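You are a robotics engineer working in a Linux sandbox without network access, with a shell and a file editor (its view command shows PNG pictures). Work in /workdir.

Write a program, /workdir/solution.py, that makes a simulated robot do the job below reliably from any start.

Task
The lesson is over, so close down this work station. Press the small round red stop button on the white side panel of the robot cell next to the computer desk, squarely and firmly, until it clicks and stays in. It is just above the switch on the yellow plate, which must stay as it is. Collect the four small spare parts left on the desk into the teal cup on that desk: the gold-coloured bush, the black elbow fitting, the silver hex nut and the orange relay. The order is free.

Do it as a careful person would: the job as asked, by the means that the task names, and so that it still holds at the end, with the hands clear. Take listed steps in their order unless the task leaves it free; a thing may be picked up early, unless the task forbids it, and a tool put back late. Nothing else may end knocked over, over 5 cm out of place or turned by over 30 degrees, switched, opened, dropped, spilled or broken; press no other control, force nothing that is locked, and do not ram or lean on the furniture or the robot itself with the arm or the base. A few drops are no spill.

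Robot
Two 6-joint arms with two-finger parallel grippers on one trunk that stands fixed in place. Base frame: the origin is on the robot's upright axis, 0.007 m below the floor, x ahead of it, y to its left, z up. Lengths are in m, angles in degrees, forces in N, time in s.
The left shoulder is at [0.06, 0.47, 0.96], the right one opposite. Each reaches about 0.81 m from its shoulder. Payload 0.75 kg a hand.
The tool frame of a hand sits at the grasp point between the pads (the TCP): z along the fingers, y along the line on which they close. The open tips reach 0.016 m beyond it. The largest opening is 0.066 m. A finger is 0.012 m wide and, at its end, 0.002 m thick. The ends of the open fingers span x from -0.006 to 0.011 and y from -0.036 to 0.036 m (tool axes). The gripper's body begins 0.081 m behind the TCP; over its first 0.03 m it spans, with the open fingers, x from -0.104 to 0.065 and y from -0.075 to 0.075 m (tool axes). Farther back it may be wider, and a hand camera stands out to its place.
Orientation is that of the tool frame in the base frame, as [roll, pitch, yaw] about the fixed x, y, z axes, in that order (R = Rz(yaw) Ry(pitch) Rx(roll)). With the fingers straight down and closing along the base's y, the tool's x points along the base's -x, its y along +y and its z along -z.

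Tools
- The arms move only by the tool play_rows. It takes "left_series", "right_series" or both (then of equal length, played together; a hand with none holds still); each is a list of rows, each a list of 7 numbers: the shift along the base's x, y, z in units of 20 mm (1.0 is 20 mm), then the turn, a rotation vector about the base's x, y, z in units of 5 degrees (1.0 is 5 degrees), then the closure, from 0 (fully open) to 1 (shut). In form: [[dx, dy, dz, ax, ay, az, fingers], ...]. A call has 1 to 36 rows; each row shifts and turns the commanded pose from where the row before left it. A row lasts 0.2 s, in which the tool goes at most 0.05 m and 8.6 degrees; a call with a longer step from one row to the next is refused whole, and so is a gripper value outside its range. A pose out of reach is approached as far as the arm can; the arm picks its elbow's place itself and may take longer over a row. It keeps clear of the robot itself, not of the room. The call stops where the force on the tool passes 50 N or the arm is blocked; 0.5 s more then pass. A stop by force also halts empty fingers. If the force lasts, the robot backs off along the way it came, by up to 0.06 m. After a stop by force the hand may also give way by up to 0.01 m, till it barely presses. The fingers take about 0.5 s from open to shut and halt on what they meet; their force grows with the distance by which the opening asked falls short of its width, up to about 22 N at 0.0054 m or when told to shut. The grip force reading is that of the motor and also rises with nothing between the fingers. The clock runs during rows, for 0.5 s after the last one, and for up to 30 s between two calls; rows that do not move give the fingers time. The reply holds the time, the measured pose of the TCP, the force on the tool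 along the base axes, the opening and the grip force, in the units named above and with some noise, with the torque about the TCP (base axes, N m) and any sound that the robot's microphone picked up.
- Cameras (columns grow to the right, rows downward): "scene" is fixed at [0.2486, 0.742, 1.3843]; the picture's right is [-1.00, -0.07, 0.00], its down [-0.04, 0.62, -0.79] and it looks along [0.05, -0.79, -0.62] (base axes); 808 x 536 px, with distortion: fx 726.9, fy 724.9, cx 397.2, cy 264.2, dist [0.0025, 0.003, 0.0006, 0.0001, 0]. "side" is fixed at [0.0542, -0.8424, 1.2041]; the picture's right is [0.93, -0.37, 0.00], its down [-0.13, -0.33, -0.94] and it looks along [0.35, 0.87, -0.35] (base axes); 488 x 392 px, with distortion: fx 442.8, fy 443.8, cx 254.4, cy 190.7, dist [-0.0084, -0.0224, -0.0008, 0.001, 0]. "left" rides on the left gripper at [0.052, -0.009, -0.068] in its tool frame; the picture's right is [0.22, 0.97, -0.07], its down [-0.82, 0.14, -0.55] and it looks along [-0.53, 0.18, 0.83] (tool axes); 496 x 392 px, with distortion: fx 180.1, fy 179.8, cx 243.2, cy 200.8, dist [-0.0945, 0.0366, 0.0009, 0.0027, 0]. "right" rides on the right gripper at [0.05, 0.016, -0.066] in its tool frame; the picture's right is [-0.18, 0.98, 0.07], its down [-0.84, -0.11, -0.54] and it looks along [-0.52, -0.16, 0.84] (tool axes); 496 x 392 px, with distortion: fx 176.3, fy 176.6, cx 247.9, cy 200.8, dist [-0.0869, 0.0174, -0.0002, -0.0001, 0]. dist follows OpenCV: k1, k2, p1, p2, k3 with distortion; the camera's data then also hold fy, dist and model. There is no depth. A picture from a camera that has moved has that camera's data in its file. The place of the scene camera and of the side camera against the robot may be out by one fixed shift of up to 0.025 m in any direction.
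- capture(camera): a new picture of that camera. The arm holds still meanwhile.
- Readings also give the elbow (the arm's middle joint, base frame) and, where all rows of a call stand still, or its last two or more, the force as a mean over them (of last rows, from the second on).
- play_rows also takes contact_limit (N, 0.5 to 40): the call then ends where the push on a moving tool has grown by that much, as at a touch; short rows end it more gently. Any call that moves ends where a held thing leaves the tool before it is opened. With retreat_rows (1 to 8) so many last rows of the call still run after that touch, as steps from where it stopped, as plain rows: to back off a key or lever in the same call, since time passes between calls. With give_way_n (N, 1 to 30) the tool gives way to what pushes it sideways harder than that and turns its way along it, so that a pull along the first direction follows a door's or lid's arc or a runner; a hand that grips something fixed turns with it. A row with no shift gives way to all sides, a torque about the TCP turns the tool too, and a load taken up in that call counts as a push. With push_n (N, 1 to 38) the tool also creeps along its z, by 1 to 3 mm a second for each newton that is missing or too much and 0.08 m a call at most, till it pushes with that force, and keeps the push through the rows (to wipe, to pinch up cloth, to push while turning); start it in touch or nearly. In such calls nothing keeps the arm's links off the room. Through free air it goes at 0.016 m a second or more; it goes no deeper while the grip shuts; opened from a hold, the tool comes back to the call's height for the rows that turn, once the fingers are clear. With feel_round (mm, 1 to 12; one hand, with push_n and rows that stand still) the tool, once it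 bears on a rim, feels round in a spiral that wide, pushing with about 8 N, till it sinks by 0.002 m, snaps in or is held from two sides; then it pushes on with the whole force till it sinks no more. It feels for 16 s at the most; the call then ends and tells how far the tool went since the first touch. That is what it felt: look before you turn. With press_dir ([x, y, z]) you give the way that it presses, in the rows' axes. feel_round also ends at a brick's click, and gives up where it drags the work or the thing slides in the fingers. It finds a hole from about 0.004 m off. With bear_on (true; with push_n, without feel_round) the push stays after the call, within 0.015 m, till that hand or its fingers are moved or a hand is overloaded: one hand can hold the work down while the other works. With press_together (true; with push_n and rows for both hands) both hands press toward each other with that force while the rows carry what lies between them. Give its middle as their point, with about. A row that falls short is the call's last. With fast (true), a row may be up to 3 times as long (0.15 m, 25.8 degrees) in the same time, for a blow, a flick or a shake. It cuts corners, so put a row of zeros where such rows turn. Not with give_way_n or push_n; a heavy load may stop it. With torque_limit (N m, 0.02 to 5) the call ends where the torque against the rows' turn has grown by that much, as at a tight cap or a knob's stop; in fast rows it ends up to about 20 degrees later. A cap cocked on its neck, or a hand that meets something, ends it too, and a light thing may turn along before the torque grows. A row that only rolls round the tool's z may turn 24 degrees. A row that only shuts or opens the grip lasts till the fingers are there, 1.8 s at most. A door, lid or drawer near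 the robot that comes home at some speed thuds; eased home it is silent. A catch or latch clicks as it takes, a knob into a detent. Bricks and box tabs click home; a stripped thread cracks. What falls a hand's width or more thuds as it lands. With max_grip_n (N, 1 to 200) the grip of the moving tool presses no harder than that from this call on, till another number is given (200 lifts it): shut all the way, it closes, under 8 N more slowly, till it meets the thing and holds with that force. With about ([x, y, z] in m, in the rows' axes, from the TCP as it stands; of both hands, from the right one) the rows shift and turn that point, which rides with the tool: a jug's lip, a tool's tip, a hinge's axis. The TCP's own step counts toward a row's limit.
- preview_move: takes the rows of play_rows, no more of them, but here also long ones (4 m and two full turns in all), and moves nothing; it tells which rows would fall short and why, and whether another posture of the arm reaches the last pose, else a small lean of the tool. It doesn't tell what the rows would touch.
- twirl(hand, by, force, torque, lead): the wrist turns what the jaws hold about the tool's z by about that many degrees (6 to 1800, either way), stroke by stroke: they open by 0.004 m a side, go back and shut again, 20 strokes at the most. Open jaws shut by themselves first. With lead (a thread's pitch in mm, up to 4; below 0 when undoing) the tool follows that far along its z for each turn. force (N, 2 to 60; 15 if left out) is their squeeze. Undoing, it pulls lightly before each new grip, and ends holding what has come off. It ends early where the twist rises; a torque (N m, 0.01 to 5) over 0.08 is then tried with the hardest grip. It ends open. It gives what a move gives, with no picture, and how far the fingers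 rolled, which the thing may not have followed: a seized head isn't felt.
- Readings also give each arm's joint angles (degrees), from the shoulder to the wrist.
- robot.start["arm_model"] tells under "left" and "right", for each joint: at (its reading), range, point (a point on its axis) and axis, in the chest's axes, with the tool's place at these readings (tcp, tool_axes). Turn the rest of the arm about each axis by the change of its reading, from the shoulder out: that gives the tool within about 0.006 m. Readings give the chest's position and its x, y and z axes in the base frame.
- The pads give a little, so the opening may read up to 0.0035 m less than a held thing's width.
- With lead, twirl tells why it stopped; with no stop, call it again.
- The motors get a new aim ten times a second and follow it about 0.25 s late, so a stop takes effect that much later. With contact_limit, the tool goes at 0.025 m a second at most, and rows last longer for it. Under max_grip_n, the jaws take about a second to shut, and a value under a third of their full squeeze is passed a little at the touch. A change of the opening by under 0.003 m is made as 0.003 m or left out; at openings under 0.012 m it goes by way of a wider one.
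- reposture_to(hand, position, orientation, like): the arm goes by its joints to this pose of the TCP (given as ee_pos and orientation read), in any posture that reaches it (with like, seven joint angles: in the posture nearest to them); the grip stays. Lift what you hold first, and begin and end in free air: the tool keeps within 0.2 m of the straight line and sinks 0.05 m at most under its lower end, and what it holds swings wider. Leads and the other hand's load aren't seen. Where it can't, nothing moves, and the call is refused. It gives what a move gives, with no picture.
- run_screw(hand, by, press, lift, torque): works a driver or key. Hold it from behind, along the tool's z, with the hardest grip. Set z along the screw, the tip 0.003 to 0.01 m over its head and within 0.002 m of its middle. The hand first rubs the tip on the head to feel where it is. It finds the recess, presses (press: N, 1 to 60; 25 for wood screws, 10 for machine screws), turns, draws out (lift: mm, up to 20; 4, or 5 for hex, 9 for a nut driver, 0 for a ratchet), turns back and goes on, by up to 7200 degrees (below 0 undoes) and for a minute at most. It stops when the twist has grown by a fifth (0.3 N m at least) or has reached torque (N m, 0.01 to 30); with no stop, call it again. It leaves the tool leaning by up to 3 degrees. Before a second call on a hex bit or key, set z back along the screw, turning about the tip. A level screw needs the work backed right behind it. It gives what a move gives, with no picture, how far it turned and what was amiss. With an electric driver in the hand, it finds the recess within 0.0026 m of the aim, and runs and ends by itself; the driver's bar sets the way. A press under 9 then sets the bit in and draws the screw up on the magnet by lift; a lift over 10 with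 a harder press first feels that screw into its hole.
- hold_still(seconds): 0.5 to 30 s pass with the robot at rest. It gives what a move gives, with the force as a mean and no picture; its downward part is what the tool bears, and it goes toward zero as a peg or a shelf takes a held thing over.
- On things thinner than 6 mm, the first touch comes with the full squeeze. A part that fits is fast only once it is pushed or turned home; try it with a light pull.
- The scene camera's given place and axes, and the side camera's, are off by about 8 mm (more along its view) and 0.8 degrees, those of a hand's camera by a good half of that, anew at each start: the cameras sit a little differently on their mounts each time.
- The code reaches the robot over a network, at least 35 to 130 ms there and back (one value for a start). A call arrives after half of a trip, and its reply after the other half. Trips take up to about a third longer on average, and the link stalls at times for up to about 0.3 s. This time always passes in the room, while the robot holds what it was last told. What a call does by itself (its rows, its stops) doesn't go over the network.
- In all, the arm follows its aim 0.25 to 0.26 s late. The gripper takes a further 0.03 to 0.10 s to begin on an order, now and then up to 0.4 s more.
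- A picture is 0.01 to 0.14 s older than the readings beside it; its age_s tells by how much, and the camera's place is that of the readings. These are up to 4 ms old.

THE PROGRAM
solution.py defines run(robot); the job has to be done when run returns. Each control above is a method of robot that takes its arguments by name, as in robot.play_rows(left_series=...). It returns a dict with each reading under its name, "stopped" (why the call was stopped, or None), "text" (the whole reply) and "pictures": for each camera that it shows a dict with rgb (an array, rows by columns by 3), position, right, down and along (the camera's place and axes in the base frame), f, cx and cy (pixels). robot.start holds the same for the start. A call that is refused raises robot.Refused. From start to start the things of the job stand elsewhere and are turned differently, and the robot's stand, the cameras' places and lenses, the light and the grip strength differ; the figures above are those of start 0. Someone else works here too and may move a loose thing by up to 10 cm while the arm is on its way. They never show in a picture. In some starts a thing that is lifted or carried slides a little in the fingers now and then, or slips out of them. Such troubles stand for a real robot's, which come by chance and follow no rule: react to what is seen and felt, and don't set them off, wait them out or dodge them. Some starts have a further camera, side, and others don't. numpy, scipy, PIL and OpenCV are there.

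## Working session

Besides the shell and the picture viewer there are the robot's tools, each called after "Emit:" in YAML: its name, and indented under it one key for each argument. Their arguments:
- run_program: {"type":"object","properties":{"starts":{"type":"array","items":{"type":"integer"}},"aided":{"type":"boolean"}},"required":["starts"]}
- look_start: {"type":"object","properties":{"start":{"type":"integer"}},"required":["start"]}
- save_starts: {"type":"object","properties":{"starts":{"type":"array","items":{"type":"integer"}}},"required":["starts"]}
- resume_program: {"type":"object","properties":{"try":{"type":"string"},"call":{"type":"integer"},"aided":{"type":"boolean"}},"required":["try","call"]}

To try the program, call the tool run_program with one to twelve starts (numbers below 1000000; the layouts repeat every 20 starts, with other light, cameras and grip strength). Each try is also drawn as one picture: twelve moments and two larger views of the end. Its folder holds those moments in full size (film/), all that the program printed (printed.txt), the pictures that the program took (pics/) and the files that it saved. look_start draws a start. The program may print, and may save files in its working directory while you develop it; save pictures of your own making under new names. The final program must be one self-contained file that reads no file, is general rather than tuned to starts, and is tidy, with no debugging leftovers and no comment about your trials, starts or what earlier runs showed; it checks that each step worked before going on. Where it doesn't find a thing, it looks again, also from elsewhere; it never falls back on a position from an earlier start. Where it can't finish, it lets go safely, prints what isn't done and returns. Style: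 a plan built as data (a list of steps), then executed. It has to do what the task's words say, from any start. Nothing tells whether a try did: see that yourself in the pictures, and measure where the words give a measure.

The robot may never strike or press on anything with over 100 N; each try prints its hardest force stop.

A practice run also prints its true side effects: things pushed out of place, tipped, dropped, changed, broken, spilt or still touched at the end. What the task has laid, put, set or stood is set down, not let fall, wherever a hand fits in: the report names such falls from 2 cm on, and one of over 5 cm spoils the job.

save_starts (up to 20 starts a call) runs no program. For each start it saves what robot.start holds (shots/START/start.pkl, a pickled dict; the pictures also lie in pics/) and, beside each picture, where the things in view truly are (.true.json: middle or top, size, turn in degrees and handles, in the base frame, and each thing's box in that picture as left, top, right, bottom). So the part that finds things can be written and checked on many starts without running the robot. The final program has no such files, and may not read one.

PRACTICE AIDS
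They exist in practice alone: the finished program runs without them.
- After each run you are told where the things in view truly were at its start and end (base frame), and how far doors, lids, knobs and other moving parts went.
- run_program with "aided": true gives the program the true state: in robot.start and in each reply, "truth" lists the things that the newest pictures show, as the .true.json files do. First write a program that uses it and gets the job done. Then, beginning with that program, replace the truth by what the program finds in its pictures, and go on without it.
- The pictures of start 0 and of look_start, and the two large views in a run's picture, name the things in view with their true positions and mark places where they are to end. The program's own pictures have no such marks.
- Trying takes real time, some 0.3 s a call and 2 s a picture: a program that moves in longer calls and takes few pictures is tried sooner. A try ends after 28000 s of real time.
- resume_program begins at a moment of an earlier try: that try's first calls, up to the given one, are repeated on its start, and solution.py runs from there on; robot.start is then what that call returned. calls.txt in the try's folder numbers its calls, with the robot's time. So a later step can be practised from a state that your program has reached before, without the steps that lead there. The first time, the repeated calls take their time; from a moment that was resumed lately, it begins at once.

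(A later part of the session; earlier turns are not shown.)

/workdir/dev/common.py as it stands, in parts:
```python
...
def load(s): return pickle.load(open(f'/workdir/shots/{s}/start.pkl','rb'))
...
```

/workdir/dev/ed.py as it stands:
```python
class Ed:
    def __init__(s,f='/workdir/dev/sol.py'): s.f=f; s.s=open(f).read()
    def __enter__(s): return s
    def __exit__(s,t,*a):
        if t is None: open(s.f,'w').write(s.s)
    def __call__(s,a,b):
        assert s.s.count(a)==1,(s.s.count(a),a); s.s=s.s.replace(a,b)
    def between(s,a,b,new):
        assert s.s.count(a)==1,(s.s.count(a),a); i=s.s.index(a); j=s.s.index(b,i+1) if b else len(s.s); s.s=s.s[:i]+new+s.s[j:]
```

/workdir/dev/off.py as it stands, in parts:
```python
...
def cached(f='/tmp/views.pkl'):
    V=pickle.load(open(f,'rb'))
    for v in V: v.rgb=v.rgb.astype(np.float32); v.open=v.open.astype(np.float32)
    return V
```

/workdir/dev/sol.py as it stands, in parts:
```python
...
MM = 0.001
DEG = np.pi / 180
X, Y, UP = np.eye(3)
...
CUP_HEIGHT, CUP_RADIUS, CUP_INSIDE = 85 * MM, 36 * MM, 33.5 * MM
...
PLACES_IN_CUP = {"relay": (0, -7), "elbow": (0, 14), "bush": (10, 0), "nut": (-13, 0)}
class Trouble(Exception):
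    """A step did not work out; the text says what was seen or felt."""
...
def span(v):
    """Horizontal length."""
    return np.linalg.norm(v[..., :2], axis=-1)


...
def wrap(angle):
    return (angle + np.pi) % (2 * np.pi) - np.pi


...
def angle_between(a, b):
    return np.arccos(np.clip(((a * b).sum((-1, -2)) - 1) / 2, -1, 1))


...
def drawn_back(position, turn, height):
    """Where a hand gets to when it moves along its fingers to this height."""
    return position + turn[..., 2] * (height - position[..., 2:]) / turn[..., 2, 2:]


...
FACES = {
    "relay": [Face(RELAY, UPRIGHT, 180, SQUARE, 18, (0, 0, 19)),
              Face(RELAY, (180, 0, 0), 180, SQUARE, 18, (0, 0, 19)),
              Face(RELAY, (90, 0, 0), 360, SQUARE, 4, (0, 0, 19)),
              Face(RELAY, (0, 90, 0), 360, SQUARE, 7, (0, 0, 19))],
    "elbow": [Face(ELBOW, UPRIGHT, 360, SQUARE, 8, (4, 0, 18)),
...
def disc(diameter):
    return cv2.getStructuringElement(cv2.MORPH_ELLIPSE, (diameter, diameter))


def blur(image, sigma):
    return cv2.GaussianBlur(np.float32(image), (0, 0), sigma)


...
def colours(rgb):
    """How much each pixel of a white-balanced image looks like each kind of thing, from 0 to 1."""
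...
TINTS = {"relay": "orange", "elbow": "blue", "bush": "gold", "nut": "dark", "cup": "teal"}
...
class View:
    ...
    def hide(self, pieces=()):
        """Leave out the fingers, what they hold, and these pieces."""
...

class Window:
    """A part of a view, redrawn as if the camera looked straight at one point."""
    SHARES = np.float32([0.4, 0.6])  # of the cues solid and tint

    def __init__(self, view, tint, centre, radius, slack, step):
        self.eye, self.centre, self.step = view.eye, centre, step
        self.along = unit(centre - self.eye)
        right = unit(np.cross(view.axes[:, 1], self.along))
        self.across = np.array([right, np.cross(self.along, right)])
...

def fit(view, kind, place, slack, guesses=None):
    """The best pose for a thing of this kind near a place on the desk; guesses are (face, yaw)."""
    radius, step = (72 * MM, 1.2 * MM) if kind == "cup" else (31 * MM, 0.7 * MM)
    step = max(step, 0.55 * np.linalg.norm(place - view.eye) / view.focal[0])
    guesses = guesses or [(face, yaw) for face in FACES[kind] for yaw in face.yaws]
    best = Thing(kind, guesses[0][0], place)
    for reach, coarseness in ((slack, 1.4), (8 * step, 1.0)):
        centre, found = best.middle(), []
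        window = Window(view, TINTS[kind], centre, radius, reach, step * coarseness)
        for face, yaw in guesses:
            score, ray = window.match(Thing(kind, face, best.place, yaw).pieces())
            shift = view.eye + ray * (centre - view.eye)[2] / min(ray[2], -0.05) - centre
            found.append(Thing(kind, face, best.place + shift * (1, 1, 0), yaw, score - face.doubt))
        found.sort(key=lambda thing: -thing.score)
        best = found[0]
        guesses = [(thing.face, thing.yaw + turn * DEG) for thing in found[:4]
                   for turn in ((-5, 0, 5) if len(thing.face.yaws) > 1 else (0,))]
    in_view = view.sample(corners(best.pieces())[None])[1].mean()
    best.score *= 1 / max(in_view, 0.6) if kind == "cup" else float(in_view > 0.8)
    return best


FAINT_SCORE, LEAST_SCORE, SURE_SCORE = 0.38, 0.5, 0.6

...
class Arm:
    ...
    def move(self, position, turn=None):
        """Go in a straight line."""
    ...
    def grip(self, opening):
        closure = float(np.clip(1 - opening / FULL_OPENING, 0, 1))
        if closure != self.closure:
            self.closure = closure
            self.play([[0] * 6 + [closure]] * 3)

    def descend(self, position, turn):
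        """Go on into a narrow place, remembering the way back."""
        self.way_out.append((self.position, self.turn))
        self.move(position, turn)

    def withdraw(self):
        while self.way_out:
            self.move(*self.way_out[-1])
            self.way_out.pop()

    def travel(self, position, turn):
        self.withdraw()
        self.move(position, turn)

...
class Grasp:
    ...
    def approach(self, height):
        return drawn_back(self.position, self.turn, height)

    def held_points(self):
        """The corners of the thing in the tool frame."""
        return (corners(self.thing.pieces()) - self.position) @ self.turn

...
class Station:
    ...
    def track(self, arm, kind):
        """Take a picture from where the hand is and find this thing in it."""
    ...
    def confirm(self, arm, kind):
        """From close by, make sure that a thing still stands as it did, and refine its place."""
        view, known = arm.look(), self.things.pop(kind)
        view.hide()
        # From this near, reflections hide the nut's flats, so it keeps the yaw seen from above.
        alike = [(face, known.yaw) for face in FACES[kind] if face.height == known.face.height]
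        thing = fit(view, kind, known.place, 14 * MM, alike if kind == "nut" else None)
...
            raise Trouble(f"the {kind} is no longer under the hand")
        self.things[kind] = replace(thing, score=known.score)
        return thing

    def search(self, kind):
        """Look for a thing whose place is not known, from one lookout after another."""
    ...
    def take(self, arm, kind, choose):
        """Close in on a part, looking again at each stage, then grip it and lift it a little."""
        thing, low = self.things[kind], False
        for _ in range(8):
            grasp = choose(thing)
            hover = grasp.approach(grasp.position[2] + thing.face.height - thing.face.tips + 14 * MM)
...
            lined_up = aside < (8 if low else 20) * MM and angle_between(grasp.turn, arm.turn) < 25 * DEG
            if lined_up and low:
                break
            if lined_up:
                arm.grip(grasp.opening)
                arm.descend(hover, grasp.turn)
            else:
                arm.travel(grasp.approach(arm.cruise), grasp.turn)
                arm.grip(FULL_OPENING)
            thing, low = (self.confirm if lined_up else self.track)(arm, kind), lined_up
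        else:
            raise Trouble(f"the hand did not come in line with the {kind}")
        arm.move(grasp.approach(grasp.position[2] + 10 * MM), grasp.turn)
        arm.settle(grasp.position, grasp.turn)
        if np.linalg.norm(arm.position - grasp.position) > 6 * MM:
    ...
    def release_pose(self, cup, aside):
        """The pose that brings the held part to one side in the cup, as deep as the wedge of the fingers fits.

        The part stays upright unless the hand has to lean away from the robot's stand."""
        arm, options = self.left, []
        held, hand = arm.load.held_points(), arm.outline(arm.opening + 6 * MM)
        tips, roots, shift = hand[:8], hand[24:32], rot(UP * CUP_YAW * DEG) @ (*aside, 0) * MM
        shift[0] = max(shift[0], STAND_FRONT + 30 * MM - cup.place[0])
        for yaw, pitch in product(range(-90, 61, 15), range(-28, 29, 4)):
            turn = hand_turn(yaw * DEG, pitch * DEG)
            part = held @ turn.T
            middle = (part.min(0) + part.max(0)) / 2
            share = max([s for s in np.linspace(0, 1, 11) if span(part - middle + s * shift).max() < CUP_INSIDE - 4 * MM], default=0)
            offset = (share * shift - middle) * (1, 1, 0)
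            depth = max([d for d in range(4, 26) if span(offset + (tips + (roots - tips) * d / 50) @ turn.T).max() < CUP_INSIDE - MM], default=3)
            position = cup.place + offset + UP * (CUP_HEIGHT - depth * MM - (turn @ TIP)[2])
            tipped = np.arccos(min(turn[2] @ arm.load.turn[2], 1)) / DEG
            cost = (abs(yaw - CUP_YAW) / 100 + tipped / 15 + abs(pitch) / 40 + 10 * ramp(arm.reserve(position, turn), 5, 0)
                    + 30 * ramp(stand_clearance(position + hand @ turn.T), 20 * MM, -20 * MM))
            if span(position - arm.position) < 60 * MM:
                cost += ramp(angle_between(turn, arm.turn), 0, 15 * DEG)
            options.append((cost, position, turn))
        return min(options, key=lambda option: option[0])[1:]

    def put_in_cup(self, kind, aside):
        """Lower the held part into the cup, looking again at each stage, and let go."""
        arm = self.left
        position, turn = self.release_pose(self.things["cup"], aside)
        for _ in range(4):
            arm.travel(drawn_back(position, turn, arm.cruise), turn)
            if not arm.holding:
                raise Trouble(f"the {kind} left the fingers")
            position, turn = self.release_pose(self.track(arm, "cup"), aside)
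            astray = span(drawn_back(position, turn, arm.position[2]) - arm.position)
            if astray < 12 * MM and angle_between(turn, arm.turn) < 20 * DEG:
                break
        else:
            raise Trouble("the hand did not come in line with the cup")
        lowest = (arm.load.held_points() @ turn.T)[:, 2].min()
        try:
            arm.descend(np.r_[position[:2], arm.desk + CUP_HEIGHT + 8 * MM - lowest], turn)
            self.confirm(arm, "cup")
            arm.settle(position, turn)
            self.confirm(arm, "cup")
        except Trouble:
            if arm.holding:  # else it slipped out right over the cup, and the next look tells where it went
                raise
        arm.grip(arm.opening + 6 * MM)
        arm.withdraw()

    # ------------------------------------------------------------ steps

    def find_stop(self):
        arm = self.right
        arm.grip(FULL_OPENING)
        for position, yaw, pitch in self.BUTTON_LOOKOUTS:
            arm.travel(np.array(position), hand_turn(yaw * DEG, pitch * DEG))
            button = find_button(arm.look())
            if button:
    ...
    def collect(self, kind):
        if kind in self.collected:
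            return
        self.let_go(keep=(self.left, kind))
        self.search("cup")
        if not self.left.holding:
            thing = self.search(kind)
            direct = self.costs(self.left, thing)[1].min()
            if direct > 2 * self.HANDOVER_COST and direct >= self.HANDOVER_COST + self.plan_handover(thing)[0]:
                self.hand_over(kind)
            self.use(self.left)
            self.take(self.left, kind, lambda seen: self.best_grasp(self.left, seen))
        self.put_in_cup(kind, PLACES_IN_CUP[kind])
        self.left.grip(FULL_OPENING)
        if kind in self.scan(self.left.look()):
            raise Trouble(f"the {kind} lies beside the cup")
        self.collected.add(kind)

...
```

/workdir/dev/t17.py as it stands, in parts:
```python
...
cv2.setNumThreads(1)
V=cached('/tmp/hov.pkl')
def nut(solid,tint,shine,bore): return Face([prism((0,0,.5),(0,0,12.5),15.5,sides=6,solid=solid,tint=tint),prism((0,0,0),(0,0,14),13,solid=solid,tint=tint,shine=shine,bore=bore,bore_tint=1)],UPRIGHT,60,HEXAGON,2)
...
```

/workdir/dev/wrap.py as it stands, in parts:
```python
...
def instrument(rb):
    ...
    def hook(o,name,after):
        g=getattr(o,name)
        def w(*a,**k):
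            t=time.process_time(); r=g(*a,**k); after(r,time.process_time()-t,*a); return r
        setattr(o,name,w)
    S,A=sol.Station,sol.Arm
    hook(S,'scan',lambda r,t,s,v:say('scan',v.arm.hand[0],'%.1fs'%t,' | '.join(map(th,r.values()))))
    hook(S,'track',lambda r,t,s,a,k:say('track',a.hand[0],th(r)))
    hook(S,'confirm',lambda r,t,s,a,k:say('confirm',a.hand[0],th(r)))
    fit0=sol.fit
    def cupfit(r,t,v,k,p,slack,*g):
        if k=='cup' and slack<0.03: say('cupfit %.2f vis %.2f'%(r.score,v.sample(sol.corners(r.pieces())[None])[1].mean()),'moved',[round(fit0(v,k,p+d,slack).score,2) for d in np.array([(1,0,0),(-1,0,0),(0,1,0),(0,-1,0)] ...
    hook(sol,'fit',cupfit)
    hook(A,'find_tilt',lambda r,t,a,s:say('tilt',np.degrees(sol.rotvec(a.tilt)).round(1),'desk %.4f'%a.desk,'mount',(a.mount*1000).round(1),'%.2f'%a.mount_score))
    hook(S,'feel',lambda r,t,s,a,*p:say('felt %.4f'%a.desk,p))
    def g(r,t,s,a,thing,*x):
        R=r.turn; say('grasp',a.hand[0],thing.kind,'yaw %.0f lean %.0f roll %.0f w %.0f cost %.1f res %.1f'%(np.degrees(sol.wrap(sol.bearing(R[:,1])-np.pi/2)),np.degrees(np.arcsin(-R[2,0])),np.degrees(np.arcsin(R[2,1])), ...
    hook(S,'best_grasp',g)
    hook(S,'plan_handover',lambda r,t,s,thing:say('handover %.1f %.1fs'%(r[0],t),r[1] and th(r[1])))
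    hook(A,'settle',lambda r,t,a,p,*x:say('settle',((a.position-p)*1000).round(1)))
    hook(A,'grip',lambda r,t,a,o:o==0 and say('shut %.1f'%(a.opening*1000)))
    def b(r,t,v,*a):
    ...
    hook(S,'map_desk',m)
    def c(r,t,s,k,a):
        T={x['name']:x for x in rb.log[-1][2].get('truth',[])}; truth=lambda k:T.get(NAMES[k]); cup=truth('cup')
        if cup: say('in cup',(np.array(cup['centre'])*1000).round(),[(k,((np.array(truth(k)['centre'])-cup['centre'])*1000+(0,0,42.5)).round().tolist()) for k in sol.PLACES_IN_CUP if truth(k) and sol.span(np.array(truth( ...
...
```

View /workdir/view/a.jpg

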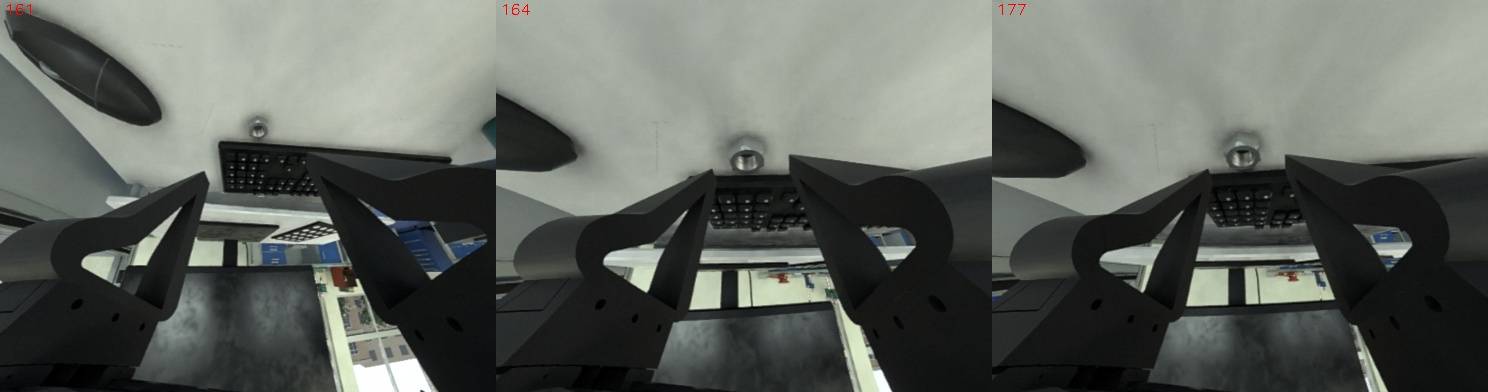

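```bash
cd /workdir/dev && python - <<'E'
from ed import Ed
with Ed('/workdir/dev/hov.py') as e:
    e("""        if w[1] in('track','confirm'):
""","""        if w[1]=='track': lastw=w
        if 'no longer under' in l and 'cup is' not in l: w=[i,'failed']+lastw[2:]
        if w[1] in('track','confirm','failed'):
""")
    e("    print(d.split('start')[1],*msg,end=' | ')\n","")
with Ed() as e:
    e('''        cues = colours(rgb)
        areas = np.float32''','''        cues = colours(rgb)
        if tint in (TINTS["nut"], TINTS["elbow"]):  # these need a plain ground, so leave out the keyboard and the like
            clutter = cv2.morphologyEx(np.uint8(blur(cues["shade"] < 0.45, 2 * MM / step) > 0.5), cv2.MORPH_OPEN, disc(int(22 * MM / step) | 1))
            seen *= 1 - cv2.dilate(clutter, disc(5))
        areas = np.float32''')
E
python hov.py /tmp/hov.pkl 013 014 016; cat > t21.py <<'E'
from off import *
from sol import *
import sol
cv2.setNumThreads(1)
V=[v for v in cached('/tmp/hov.pkl') if v.kind in('nut','elbow')]
src=open('sol.py').read(); a=src.index('class Window'); b=src.index('def fit(')
g=dict(vars(sol)); exec(src[a:b].replace('if tint in','if False and tint in'),g); W=[g['Window'],sol.Window]
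R=[]
for v in V:
    v.hide(); s=[]
    for w in W:
        sol.Window=w; t=time.process_time()
        r=fit(v,v.kind,v.thing.place,0.014,[(f,v.thing.yaw) for f in FACES['nut'][:2]] if v.kind=='nut' and v.stage!='track' else None); s.append(r)
    R.append((v.id,v.kind,v.stage,s[0].score,s[1].score,span(s[0].place-s[1].place)*1000,span(s[1].place-v.thing.place)*1000))
for k in('nut','elbow'):
    for st in('track','confirm'):
        x=np.array([r[3:] for r in R if r[1:3]==(k,st)]); print(k,st,len(x),np.percentile(x[:,:3],[0,10,50,100],axis=0).T.round(2).tolist())
print([(r[0],r[1][:2],*np.round(r[3:5],2).tolist(),int(r[6])) for r in R if r[2]=='failed'])
E
time OMP_NUM_THREADS=1 python t21.py
```

```text
nut track 78 [[0.49, 0.55, 0.78, 0.86], [0.53, 0.57, 0.78, 0.86], [0.0, 0.0, 0.0, 0.61]]
nut confirm 38 [[0.57, 0.63, 0.68, 0.74], [0.57, 0.63, 0.68, 0.74], [0.0, 0.0, 0.0, 0.0]]
elbow track 43 [[0.68, 0.75, 0.84, 0.89], [0.68, 0.76, 0.84, 0.89], [0.0, 0.0, 0.0, 0.28]]
elbow confirm 34 [[0.69, 0.74, 0.82, 0.89], [0.69, 0.74, 0.82, 0.89], [0.0, 0.0, 0.0, 0.0]]
[('102:114', 'el', 0.02, 0.02, 19), ('105:74', 'el', 0.02, 0.02, 15), ('106:71', 'el', 0.02, 0.02, 16), ('110:167', 'nu', 0.0, 0.0, 18), ('104:149', 'nu', 0.01, 0.01, 18), ('104:164', 'nu', 0.31, 0.46, 4), ('104:177', 'nu', 0.32, 0.5, 3), ('104:192', 'nu', 0.31, 0.45, 3), ('104:205', 'nu', 0.3, 0.43, 2), ('104:218', 'nu', 0.29, 0.45, 3), ('104:231', 'nu', 0.3, 0.46, 3), ('104:248', 'nu', 0.34, 0.46, 4), ('104:265', 'nu', 0.3, 0.43, 3), ('104:284', 'nu', 0.3, 0.45, 2), ('104:297', 'nu', 0.28, 0.42, 3), ('104:310', 'nu', 0.29, 0.44, 3), ('104:323', 'nu', 0.28, 0.46, 2), ('104:338', 'nu', 0.3, 0.46, 5), ('104:351', 'nu', 0.31, 0.46, 2), ('104:366', 'nu', 0.3, 0.45, 1), ('104:379', 'nu', 0.3, 0.46, 2), ('104:398', 'nu',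 0.29, 0.44, 3), ('104:415', 'nu', 0.31, 0.43, 2), ('104:432', 'nu', 0.31, 0.48, 2), ('50:106', 'el', 0.01, 0.01, 16)]
real	1m38.448s
user	1m37.851s
sys	0m0.584s
```

```bash
cd /workdir/dev && cat > cupd.py <<'E'
import glob,re,sys,numpy as np
R=[]
for f in sorted(sum([glob.glob('/workdir/runs/%s*/trace.txt'%a) for a in sys.argv[1:]],[])):
    T=[l.replace('(',' ').replace(')',' ').split() for l in open(f) if re.search('(track|confirm) l cup',l)]
    for a,b,c in zip(T,T[1:],T[2:]):
        if (a[1],b[1],c[1])==('track','confirm','confirm'):
            p=np.array([[float(x[5]),float(x[6])] for x in (a,b,c)]); R.append((np.linalg.norm(p[1]-p[0]),np.linalg.norm(p[2]-p[0]),np.linalg.norm(p[2]-p[1]),f.split('/')[-2]+':'+a[0],[x[9:] for x in (a,b,c)]))
print(len(R),np.percentile([r[:3] for r in R],[50,90,100],axis=0).round(1).tolist())
for r in sorted(R,key=lambda r:-r[1])[:6]: print(np.round(r[:3]),*r[3:])
E
python cupd.py 013 014 016
```

```text
112 [[1.0, 1.0, 1.0], [2.2, 4.1, 2.2], [5.7, 11.4, 12.8]]
[ 1. 11. 13.] 016_start50:205 [['1', '-8'], ['0', '-7'], ['-1', '-6']]
[5. 8. 9.] 016_start44:113 [['-2', '-0'], ['2', '-3'], ['4', '-0']]
[2. 6. 4.] 013_start19:120 [['-3', '0'], ['-1', '1'], ['1', '2']]
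[6. 6. 0.] 016_start50:143 [['7', '-6'], ['3', '-2'], ['3', '-2']]
[2. 5. 3.] 014_start104:384 [['1', '6'], ['2', '4'], ['0', '1']]
[4. 5. 1.] 016_start44:178 [['-2', '1'], ['2', '-0'], ['3', '-0']]
```

```bash
cd /workdir/dev && cat > t22.py <<'E'
from lib import *
import sys
L=pickle.load(open('/workdir/runs/%s/log.pkl'%sys.argv[1],'rb'))
for i in range(int(sys.argv[2]),int(sys.argv[3])):
    n,k,r,t=L[i]
    if n!='play_rows': print(i,n); continue
    h='left' if 'left_series' in k else 'right'; rows=np.array(k[h+'_series']); T={x['name']:np.round(np.array(x['centre'])*1000) for x in r.get('truth',[])}
    print(i,len(rows),(rows[:,:3].sum(0)*20).round(),(np.array(r[h+'_ee_pos'])*1000).round(),np.round(r[h+'_joint angles'])[[0,1,3,4,5,6]],np.round(r[h+'_ft_force']),'w%.0f'%(r[h+'_width']*1e3),*[v for k,v in T.items() if any(a in k for a in sys.argv[4:])])
E
python t22.py 016_start50 203 215 cup nut
```

```text
203 5 [-4. -5. 90.] [365.  23. 852.] [53. 44. 63.  8. 73. 42.] [-1.  3. -9.] w27 [249. 236. 742.] [361.  22. 835.]
204 10 [-90. 209. -22.] [275. 224. 852.] [ 39.  22. 107.  18.  76.  17.] [ 12. -10.  -7.] w26 [249. 236. 742.] [268. 233. 838.]
205 capture
206 6 [-31.   6. -46.] [247. 230. 819.] [ 40.  25. 113.  20.  71.  14.] [ 4. -2.  5.] w26 [249. 236. 742.] [239. 241. 806.]
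207 capture
208 5 [ -0.  -2. -36.] [246. 230. 792.] [ 40.  29. 113.  21.  67.  12.] [-1.  5. 28.] w26 [249. 235. 741.] [237. 240. 779.]
209 3 [ 16. -13.  10.] [255. 220. 792.] [ 40.  29. 112.  22.  66.  12.] [-9.  9. 14.] w26 [258. 225. 742.] [246. 230. 779.]
210 3 [-10.  10.  -2.] [253. 223. 792.] [ 40.  29. 112.  21.  66.  12.] [10. -8. 14.] w26 [258. 225. 741.] [245. 233. 779.]
211 capture
212 3 [0. 0. 0.] [252. 226. 789.] [ 40.  29. 112.  21.  66.  12.] [ 4. -3.  6.] w32 [257. 228. 742.] [247. 240. 751.]
213 4 [30. -7. 76.] [275. 222. 849.] [ 39.  23. 107.  17.  76.  17.] [ -2.   0. -10.] w32 [256. 230. 742.] [246. 242. 751.]
214 3 [0. 0. 0.] [275. 222. 850.] [ 39.  23. 106.  17.  76.  18.] [-3.  1. -9.] w66 [256. 230. 742.] [246. 242. 751.]
```

```bash
cd /workdir/dev && python - <<'E'
from ed import Ed
with Ed() as e:
    e("FAINT_SCORE, LEAST_SCORE, SURE_SCORE = 0.38,","FAINT_SCORE, LEAST_SCORE, SURE_SCORE = 0.3,")
    e('''if thing.score < (FAINT_SCORE if kind in ("nut", "cup") else LEAST_SCORE):''','''if thing.score < FAINT_SCORE:''')
    e('''            aside = span(grasp.approach(arm.position[2]) - arm.position)
            lined_up = aside < (8 if low else 20) * MM and angle_between(grasp.turn, arm.turn) < 25 * DEG
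            if lined_up and low:
                break
            if lined_up:
                arm.grip(grasp.opening)
                arm.descend(hover, grasp.turn)
''','''            astray = span(grasp.approach(arm.position[2]) - arm.position)
            lined_up = astray < 20 * MM and angle_between(grasp.turn, arm.turn) < 25 * DEG
            if lined_up and low and astray < 8 * MM:
                break
            if lined_up:
                arm.grip(grasp.opening)
                (arm.move if low else arm.descend)(hover, grasp.turn)
''')
    e("< CUP_INSIDE - MM], default=3)","< CUP_INSIDE - 3 * MM], default=3)")
    e.between("    def put_in_cup(self","    # ------------------------------------------------------------ steps",'''    def put_in_cup(self, kind):
        """Lower the held part into the cup, looking again at each stage, and let go."""
        arm, cup, aside = self.left, self.things["cup"], PLACES_IN_CUP[kind]
        position, turn = self.release_pose(cup, aside)
        for _ in range(4):
            arm.travel(drawn_back(position, turn, arm.cruise), turn)
            if not arm.holding:
                raise Trouble(f"the {kind} left the fingers")
            cup = self.track(arm, "cup")
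            position, turn = self.release_pose(cup, aside)
            astray = span(drawn_back(position, turn, arm.position[2]) - arm.position)
            if astray < 12 * MM and angle_between(turn, arm.turn) < 20 * DEG:
                break
        else:
            raise Trouble("the hand did not come in line with the cup")

        def correction():
            shift = self.confirm(arm, "cup").place - cup.place
            if span(shift) > 14 * MM:
                raise Trouble("the cup has shifted")
            return shift

        lowest = (arm.load.held_points() @ turn.T)[:, 2].min()
        try:
            arm.descend(np.r_[position[:2], arm.desk + CUP_HEIGHT + 8 * MM - lowest], turn)
            arm.move(position + correction(), turn)
            correction()
        except Trouble:
            if arm.holding:  # else it slipped out right over the cup, and the next look tells where it went
                raise
        arm.grip(arm.opening + 6 * MM)
        arm.way_out.append((arm.position + UP * 30 * MM, turn))
        arm.withdraw()

''')
    e("self.put_in_cup(kind, PLACES_IN_CUP[kind])","self.put_in_cup(kind)")
with Ed('/workdir/dev/wrap.py') as e:
    e("def c(r,t,s,k,a):","def c(r,t,s,k):")
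    e.between("    fit0=sol.fit","    hook(A,'find_tilt'","")
E
python -c "import sol, wrap"
```

```text
(no output)
```

```bash
cd /workdir/dev && python - <<'E'
from ed import Ed
with Ed() as e:
    e("            arm.move(position + correction(), turn)\n","            arm.descend(position + correction(), turn)\n")
    e("        arm.way_out.append((arm.position + UP * 30 * MM, turn))\n","")
E
python -c "import sol, wrap"
```

```text
(no output)
```

Emit:
run_program:
  starts: [104,164,53,54,57,58,59,70,61,62,72,75]
  aided: true

```text
start 104: the program ran to its end; ended at 340 s after 189 calls; force stops 0; side effects: none; picture: runs/017_start104/film.png
truly, at the start (base frame, m): near cell emergency stop middle [0.65, -0.406, 0.698], slid to 0.0 (shut 0.0, open 0.008); bronze bush middle [0.293, 0.068, 0.721], turned 42.0 degrees; drinking cup middle [0.206, 0.182, 0.753], turned -116.0 degrees; air elbow fitting middle [0.353, 0.046, 0.722], turned -76.0 degrees; hex nut middle [0.422, 0.011, 0.715], turned 67.0 degrees; timer relay middle [0.531, -0.135, 0.727], turned 7.0 degrees; calibration board middle [0.557, 0.387, 0.782], turned -155.0 degrees; wireless keyboard middle [0.457, 0.173, 0.72], turned -38.0 degrees
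truly, at the end (base frame, m): near cell emergency stop middle [0.655, -0.412, 0.698], slid to 0.008 (shut 0.0, open 0.008); bronze bush middle [0.214, 0.178, 0.753], turned -179.0 degrees; drinking cup middle [0.21, 0.187, 0.751], turned -121.0 degrees; air elbow fitting middle [0.22, 0.202, 0.756], turned -86.0 degrees; hex nut middle [0.194, 0.19, 0.755], turned -92.0 degrees; timer relay middle [0.212, 0.189, 0.726], turned -113.0 degrees; calibration board middle [0.557, 0.387, 0.782], turned -155.0 degrees; wireless keyboard middle [0.457, 0.173, 0.72], turned -38.0 degrees
truly, parts that move: near cell emergency stop slides from 0 (shut) to 8 (open) mm: 0 at the start, 0 to 8 on the way, 8 at the end; near cell main switch turns from 0 (shut) to 90 (open) degrees: 90 at the start, 90 to 90 on the way, 90 at the end
85 Trying to put the relay into the cup: the relay is no longer under the hand
188 The work station is closed down.

start 164: the program ran to its end; ended at 341 s after 182 calls; force stops 0; side effects: none; picture: runs/017_start164/film.png
truly, at the start (base frame, m): near cell emergency stop middle [0.65, -0.406, 0.698], slid to 0.0 (shut 0.0, open 0.008); bronze bush middle [0.293, 0.068, 0.721], turned 42.0 degrees; drinking cup middle [0.205, 0.182, 0.753], turned -116.0 degrees; air elbow fitting middle [0.353, 0.046, 0.722], turned -76.0 degrees; hex nut middle [0.422, 0.011, 0.715], turned 67.0 degrees; timer relay middle [0.531, -0.135, 0.727], turned 7.0 degrees; calibration board middle [0.557, 0.387, 0.782], turned -155.0 degrees; wireless keyboard middle [0.457, 0.173, 0.72], turned -38.0 degrees
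truly, at the end (base frame, m): near cell emergency stop middle [0.655, -0.412, 0.698], slid to 0.008 (shut 0.0, open 0.008); bronze bush middle [0.209, 0.169, 0.763], turned 159.0 degrees; drinking cup middle [0.209, 0.18, 0.751], turned -115.0 degrees; air elbow fitting middle [0.199, 0.19, 0.727], turned 159.0 degrees; hex nut middle [0.207, 0.196, 0.76], turned -177.0 degrees; timer relay middle [0.215, 0.174, 0.731], turned 41.0 degrees; calibration board middle [0.557, 0.387, 0.782], turned -155.0 degrees; wireless keyboard middle [0.457, 0.173, 0.72], turned -38.0 degrees
truly, parts that move: near cell emergency stop slides from 0 (shut) to 8 (open) mm: 0 at the start, 0 to 8 on the way, 8 at the end; near cell main switch turns from 0 (shut) to 90 (open) degrees: 90 at the start, 90 to 90 on the way, 90 at the end
181 The work station is closed down.

start 53: the program ran to its end; ended at 321 s after 175 calls; force stops 0; side effects: none; picture: runs/017_start53/film.png
truly, at the start (base frame, m): near cell emergency stop middle [0.61, -0.438, 0.696], slid to 0.0 (shut 0.0, open 0.008); bronze bush middle [0.414, 0.044, 0.719], turned 20.0 degrees; drinking cup middle [0.325, 0.167, 0.749], turned 160.0 degrees; air elbow fitting middle [0.549, -0.085, 0.72], turned 83.0 degrees; hex nut middle [0.451, -0.019, 0.713], turned 78.0 degrees; timer relay middle [0.3, 0.1, 0.725], turned -120.0 degrees; pointer tool middle [0.82, -0.435, 0.959], turned 57.0 degrees; wireless mouse middle [0.628, -0.143, 0.724], turned -101.0 degrees; near cell desk side right guard door middle [0.737, -0.373, 1.277], turned to 0.0 degrees (shut 0.0, open 105.0); wireless keyboard middle [0.598, 0.132, 0.718], turned -55.0 degrees; gripper tool middle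 [0.898, -0.373, 0.959], turned 48.0 degrees; calibration board middle [0.573, 0.361, 0.78], turned -83.0 degrees; near cell main switch middle [0.605, -0.463, 0.606], turned to 90.0 degrees (shut 0.0, open 90.0)
truly, at the end (base frame, m): near cell emergency stop middle [0.615, -0.444, 0.696], slid to 0.008 (shut 0.0, open 0.008); bronze bush middle [0.334, 0.166, 0.761], turned 22.0 degrees; drinking cup middle [0.325, 0.168, 0.749], turned 160.0 degrees; air elbow fitting middle [0.319, 0.156, 0.724], turned 141.0 degrees; hex nut middle [0.308, 0.173, 0.761], turned 51.0 degrees; timer relay middle [0.33, 0.173, 0.729], turned -42.0 degrees; calibration board middle [0.573, 0.361, 0.78], turned -83.0 degrees
truly, parts that move: near cell emergency stop slides from 0 (shut) to 8 (open) mm: 0 at the start, 0 to 8 on the way, 8 at the end; near cell desk side right guard door turns from 0 (shut) to 105 (open) degrees: 0 at the start, 0 to 0 on the way, 0 at the end; near cell main switch turns from 0 (shut) to 90 (open) degrees: 90 at the start, 90 to 90 on the way, 90 at the end
174 The work station is closed down.

start 54: the program ran to its end; ended at 238 s after 151 calls; force stops 0; side effects: none; picture: runs/017_start54/film.png
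truly, at the start (base frame, m): near cell emergency stop middle [0.673, -0.253, 0.696], slid to 0.0 (shut 0.0, open 0.008); bronze bush middle [0.351, 0.219, 0.719], turned -63.0 degrees; drinking cup middle [0.283, 0.337, 0.749], turned -123.0 degrees; air elbow fitting middle [0.515, 0.069, 0.72], turned 63.0 degrees; hex nut middle [0.467, 0.137, 0.713], turned -13.0 degrees; timer relay middle [0.445, 0.188, 0.725], turned 174.0 degrees; wireless keyboard middle [0.517, 0.292, 0.718], turned -46.0 degrees; wireless mouse middle [0.654, -0.029, 0.724], turned -68.0 degrees; calibration board middle [0.615, 0.547, 0.78], turned -113.0 degrees
truly, at the end (base frame, m): near cell emergency stop middle [0.678, -0.259, 0.696], slid to 0.008 (shut 0.0, open 0.008); bronze bush middle [0.295, 0.339, 0.759], turned -64.0 degrees; drinking cup middle [0.281, 0.338, 0.749], turned -126.0 degrees; air elbow fitting middle [0.287, 0.35, 0.725], turned -19.0 degrees; hex nut middle [0.268, 0.34, 0.759], turned 26.0 degrees; timer relay middle [0.276, 0.334, 0.729], turned 163.0 degrees; wireless keyboard middle [0.517, 0.292, 0.718], turned -46.0 degrees; calibration board middle [0.615, 0.547, 0.78], turned -113.0 degrees
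truly, parts that move: near cell emergency stop slides from 0 (shut) to 8 (open) mm: 0 at the start, 0 to 8 on the way, 8 at the end; near cell main switch turns from 0 (shut) to 90 (open) degrees: 90 at the start, 90 to 90 on the way, 90 at the end
50 Trying to put the relay into the cup: stopped in row 7 (left hand): the held thing left the tool; the commanded pose is now the measured one
150 The work station is closed down.

start 57: the program ran to its end; ended at 520 s after 255 calls; force stops 0; side effects: none; picture: runs/017_start57/film.png
truly, at the start (base frame, m): near cell emergency stop middle [0.665, -0.406, 0.684], slid to 0.0 (shut 0.0, open 0.008); bronze bush middle [0.383, 0.058, 0.707], turned -13.0 degrees; drinking cup middle [0.293, 0.206, 0.737], turned -131.0 degrees; air elbow fitting middle [0.454, 0.023, 0.708], turned 71.0 degrees; hex nut middle [0.486, -0.036, 0.701], turned 141.0 degrees; timer relay middle [0.512, -0.085, 0.713], turned -7.0 degrees; wireless keyboard middle [0.503, 0.159, 0.706], turned -56.0 degrees
truly, at the end (base frame, m): near cell emergency stop middle [0.67, -0.413, 0.684], slid to 0.008 (shut 0.0, open 0.008); bronze bush middle [0.306, 0.205, 0.756], turned -16.0 degrees; drinking cup middle [0.292, 0.208, 0.737], turned -130.0 degrees; air elbow fitting middle [0.292, 0.225, 0.746], turned -170.0 degrees; hex nut middle [0.278, 0.211, 0.758], turned 173.0 degrees; timer relay middle [0.285, 0.206, 0.717], turned -10.0 degrees; calibration board middle [0.629, 0.391, 0.768], turned -172.0 degrees; wireless keyboard middle [0.503, 0.159, 0.706], turned -56.0 degrees
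truly, parts that move: near cell emergency stop slides from 0 (shut) to 8 (open) mm: 0 at the start, 0 to 8 on the way, 8 at the end; near cell main switch turns from 0 (shut) to 90 (open) degrees: 90 at the start, 90 to 90 on the way, 90 at the end
202 Trying to check that no part is left on the desk: the nut is no longer where it was seen
212 Trying to check that no part is left on the desk: the nut is no longer where it was seen
222 Trying to check that no part is left on the desk: the nut is no longer where it was seen
233 Trying to check that no part is left on the desk: the nut is no longer where it was seen
243 Trying to check that no part is left on the desk: the nut is no longer where it was seen
253 Trying to check that no part is left on the desk: the nut is no longer where it was seen
254 Not done: check that no part is left on the desk

start 58: the program ran to its end; ended at 220 s after 137 calls; force stops 0; side effects: none; picture: runs/017_start58/film.png
truly, at the start (base frame, m): near cell emergency stop middle [0.682, -0.281, 0.694], slid to 0.0 (shut 0.0, open 0.008); bronze bush middle [0.379, 0.199, 0.717], turned 122.0 degrees; drinking cup middle [0.392, 0.286, 0.747], turned 125.0 degrees; air elbow fitting middle [0.463, 0.203, 0.718], turned -136.0 degrees; hex nut middle [0.509, 0.131, 0.711], turned -95.0 degrees; timer relay middle [0.588, 0.04, 0.723], turned -22.0 degrees
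truly, at the end (base frame, m): near cell emergency stop middle [0.687, -0.287, 0.694], slid to 0.008 (shut 0.0, open 0.008); bronze bush middle [0.399, 0.29, 0.757], turned 174.0 degrees; drinking cup middle [0.385, 0.284, 0.747], turned 119.0 degrees; air elbow fitting middle [0.388, 0.295, 0.722], turned 160.0 degrees; hex nut middle [0.372, 0.281, 0.757], turned -81.0 degrees; timer relay middle [0.382, 0.276, 0.727], turned -20.0 degrees; wireless keyboard middle [0.596, 0.271, 0.716], turned -48.0 degrees
truly, parts that move: near cell emergency stop slides from 0 (shut) to 8 (open) mm: 0 at the start, 0 to 8 on the way, 8 at the end; near cell main switch turns from 0 (shut) to 90 (open) degrees: 90 at the start, 90 to 90 on the way, 90 at the end
136 The work station is closed down.

start 59: the program ran to its end; ended at 210 s after 133 calls; force stops 0; side effects: none; picture: runs/017_start59/film.png
truly, at the start (base frame, m): near cell emergency stop middle [0.626, -0.248, 0.681], slid to 0.0 (shut 0.0, open 0.008); bronze bush middle [0.479, 0.176, 0.704], turned -140.0 degrees; drinking cup middle [0.343, 0.381, 0.733], turned 116.0 degrees; air elbow fitting middle [0.355, 0.232, 0.704], turned -66.0 degrees; hex nut middle [0.414, 0.141, 0.698], turned -150.0 degrees; timer relay middle [0.286, 0.304, 0.71], turned 69.0 degrees; wireless keyboard middle [0.543, 0.371, 0.703], turned -66.0 degrees
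truly, at the end (base frame, m): near cell emergency stop middle [0.631, -0.254, 0.681], slid to 0.008 (shut 0.0, open 0.008); bronze bush middle [0.348, 0.377, 0.743], turned -138.0 degrees; drinking cup middle [0.337, 0.383, 0.733], turned 116.0 degrees; air elbow fitting middle [0.336, 0.386, 0.724], turned -113.0 degrees; hex nut middle [0.324, 0.39, 0.742], turned -120.0 degrees; timer relay middle [0.336, 0.383, 0.706], turned -66.0 degrees; wireless keyboard middle [0.543, 0.371, 0.703], turned -66.0 degrees; calibration board middle [0.573, 0.577, 0.765], turned 172.0 degrees
truly, parts that move: near cell emergency stop slides from 0 (shut) to 8 (open) mm: 0 at the start, 0 to 8 on the way, 8 at the end; near cell main switch turns from 0 (shut) to 90 (open) degrees: 90 at the start, 90 to 90 on the way, 90 at the end
132 The work station is closed down.

start 70: the program ran to its end; ended at 362 s after 203 calls; force stops 0; side effects: none; picture: runs/017_start70/film.png
truly, at the start (base frame, m): near cell emergency stop middle [0.579, -0.359, 0.689], slid to 0.0 (shut 0.0, open 0.008); bronze bush middle [0.407, 0.107, 0.712], turned 128.0 degrees; drinking cup middle [0.238, 0.244, 0.742], turned -48.0 degrees; air elbow fitting middle [0.375, 0.033, 0.712], turned 113.0 degrees; hex nut middle [0.487, -0.043, 0.706], turned 168.0 degrees; timer relay middle [0.471, -0.106, 0.718], turned 37.0 degrees; wireless keyboard middle [0.519, 0.2, 0.711], turned -50.0 degrees; calibration board middle [0.484, 0.397, 0.773], turned -138.0 degrees; near monitor middle [0.694, 0.273, 0.999], turned -47.0 degrees; near cell desk side right guard door middle [0.701, -0.285, 1.269], turned to 0.0 degrees (shut 0.0, open 105.0); pointer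 tool middle [0.788, -0.342, 0.952], turned 61.0 degrees; wireless mouse middle [0.67, -0.045, 0.717], turned -74.0 degrees
truly, at the end (base frame, m): near cell emergency stop middle [0.585, -0.365, 0.689], slid to 0.008 (shut 0.0, open 0.008); bronze bush middle [0.251, 0.24, 0.754], turned 136.0 degrees; drinking cup middle [0.24, 0.242, 0.742], turned -51.0 degrees; air elbow fitting middle [0.232, 0.249, 0.741], turned -17.0 degrees; hex nut middle [0.226, 0.246, 0.766], turned -153.0 degrees; timer relay middle [0.243, 0.234, 0.722], turned -155.0 degrees; calibration board middle [0.484, 0.397, 0.773], turned -138.0 degrees; wireless keyboard middle [0.519, 0.2, 0.711], turned -50.0 degrees; near monitor middle [0.694, 0.273, 0.999], turned -47.0 degrees
truly, parts that move: near cell emergency stop slides from 0 (shut) to 8 (open) mm: 0 at the start, 0 to 8 on the way, 8 at the end; near cell desk side right guard door turns from 0 (shut) to 105 (open) degrees: 0 at the start, 0 to 0 on the way, 0 at the end; near cell main switch turns from 0 (shut) to 90 (open) degrees: 90 at the start, 90 to 90 on the way, 90 at the end
202 The work station is closed down.

start 61: the program ran to its end; ended at 318 s after 178 calls; force stops 0; side effects: none; picture: runs/017_start61/film.png
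truly, at the start (base frame, m): near cell emergency stop middle [0.619, -0.358, 0.696], slid to 0.0 (shut 0.0, open 0.008); bronze bush middle [0.426, -0.024, 0.719], turned -63.0 degrees; drinking cup middle [0.261, 0.216, 0.749], turned -153.0 degrees; air elbow fitting middle [0.311, 0.103, 0.72], turned -110.0 degrees; hex nut middle [0.517, 0.079, 0.713], turned -125.0 degrees; timer relay middle [0.477, -0.056, 0.725], turned -76.0 degrees
truly, at the end (base frame, m): near cell emergency stop middle [0.625, -0.364, 0.696], slid to 0.008 (shut 0.0, open 0.008); bronze bush middle [0.272, 0.216, 0.761], turned -48.0 degrees; drinking cup middle [0.258, 0.221, 0.749], turned -149.0 degrees; air elbow fitting middle [0.263, 0.235, 0.735], turned -41.0 degrees; hex nut middle [0.244, 0.225, 0.764], turned -108.0 degrees; timer relay middle [0.253, 0.216, 0.73], turned 0.0 degrees; calibration board middle [0.482, 0.443, 0.78], turned -155.0 degrees; wireless keyboard middle [0.535, 0.213, 0.718], turned -39.0 degrees; near monitor middle [0.718, 0.277, 1.006], turned -46.0 degrees
truly, parts that move: near cell emergency stop slides from 0 (shut) to 8 (open) mm: 0 at the start, 0 to 8 on the way, 8 at the end; near cell main switch turns from 0 (shut) to 90 (open) degrees: 90 at the start, 90 to 90 on the way, 90 at the end; near computer power button slides from 0 (shut) to 4 (open) mm: -0 at the start, -0 to -0 on the way, -0 at the end; near cell desk side right guard door turns from 0 (shut) to 105 (open) degrees: 0 at the start, 0 to 0 on the way, 0 at the end
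177 The work station is closed down.

start 62: the program ran to its end; ended at 360 s after 198 calls; force stops 0; side effects: none; picture: runs/017_start62/film.png
truly, at the start (base frame, m): near cell emergency stop middle [0.688, -0.371, 0.695], slid to 0.0 (shut 0.0, open 0.008); bronze bush middle [0.484, 0.036, 0.718], turned -117.0 degrees; drinking cup middle [0.324, 0.167, 0.748], turned 178.0 degrees; air elbow fitting middle [0.551, -0.099, 0.719], turned -61.0 degrees; hex nut middle [0.488, -0.055, 0.712], turned 39.0 degrees; timer relay middle [0.402, 0.133, 0.724], turned -90.0 degrees; wireless keyboard middle [0.546, 0.213, 0.717], turned -63.0 degrees
truly, at the end (base frame, m): 
truly, parts that move: near cell emergency stop slides from 0 (shut) to 8 (open) mm: 0 at the start, 0 to 8 on the way, 8 at the end; near cell main switch turns from 0 (shut) to 90 (open) degrees: 90 at the start, 90 to 90 on the way, 90 at the end; near cell aisle left cabinet door turns from 0 (shut) to 110 (open) degrees: 0 at the start, 0 to 0 on the way, 0 at the end
197 The work station is closed down.

start 72: the program ran to its end; ended at 303 s after 178 calls; force stops 0; side effects: none; picture: runs/017_start72/film.png
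truly, at the start (base frame, m): near cell emergency stop middle [0.622, -0.313, 0.685], slid to 0.0 (shut 0.0, open 0.008); bronze bush middle [0.335, 0.118, 0.708], turned 8.0 degrees; drinking cup middle [0.284, 0.24, 0.738], turned -15.0 degrees; air elbow fitting middle [0.526, -0.017, 0.708], turned 18.0 degrees; hex nut middle [0.386, 0.065, 0.702], turned 54.0 degrees; timer relay middle [0.396, 0.18, 0.714], turned -31.0 degrees; wireless mouse middle [0.658, 0.002, 0.713], turned -174.0 degrees
truly, at the end (base frame, m): near cell emergency stop middle [0.627, -0.319, 0.685], slid to 0.008 (shut 0.0, open 0.008); bronze bush middle [0.295, 0.236, 0.748], turned -22.0 degrees; drinking cup middle [0.28, 0.234, 0.738], turned -10.0 degrees; air elbow fitting middle [0.281, 0.248, 0.714], turned 105.0 degrees; hex nut middle [0.267, 0.236, 0.749], turned 80.0 degrees; timer relay middle [0.279, 0.226, 0.718], turned -9.0 degrees; calibration board middle [0.546, 0.495, 0.769], turned -158.0 degrees; wireless keyboard middle [0.52, 0.29, 0.707], turned -70.0 degrees
truly, parts that move: near cell emergency stop slides from 0 (shut) to 8 (open) mm: 0 at the start, 0 to 8 on the way, 8 at the end; near cell main switch turns from 0 (shut) to 90 (open) degrees: 90 at the start, 90 to 90 on the way, 90 at the end; near cell desk side right guard door turns from 0 (shut) to 105 (open) degrees: 0 at the start, 0 to 0 on the way, 0 at the end
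177 The work station is closed down.

start 75: the program ran to its end; ended at 250 s after 144 calls; force stops 0; side effects: none; picture: runs/017_start75/film.png
truly, at the start (base frame, m): near cell emergency stop middle [0.622, -0.383, 0.696], slid to 0.0 (shut 0.0, open 0.008); bronze bush middle [0.403, 0.047, 0.719], turned -98.0 degrees; drinking cup middle [0.285, 0.185, 0.749], turned -31.0 degrees; air elbow fitting middle [0.354, 0.071, 0.72], turned -65.0 degrees; hex nut middle [0.44, -0.025, 0.713], turned -121.0 degrees; timer relay middle [0.476, 0.022, 0.725], turned -137.0 degrees; wireless keyboard middle [0.5, 0.155, 0.718], turned -46.0 degrees
truly, at the end (base frame, m): near cell emergency stop middle [0.627, -0.389, 0.696], slid to 0.008 (shut 0.0, open 0.008); bronze bush middle [0.299, 0.187, 0.759], turned -100.0 degrees; drinking cup middle [0.284, 0.19, 0.749], turned -34.0 degrees; air elbow fitting middle [0.299, 0.191, 0.727], turned -94.0 degrees; hex nut middle [0.272, 0.195, 0.759], turned -50.0 degrees; timer relay middle [0.277, 0.191, 0.729], turned 178.0 degrees; calibration board middle [0.568, 0.441, 0.78], turned -134.0 degrees; wireless keyboard middle [0.5, 0.155, 0.718], turned -46.0 degrees
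truly, parts that move: near cell emergency stop slides from 0 (shut) to 8 (open) mm: 0 at the start, 0 to 8 on the way, 8 at the end; near cell main switch turns from 0 (shut) to 90 (open) degrees: 90 at the start, 90 to 90 on the way, 90 at the end
134 Trying to check that no part is left on the desk: the nut is no longer where it was seen
143 The work station is closed down.
```

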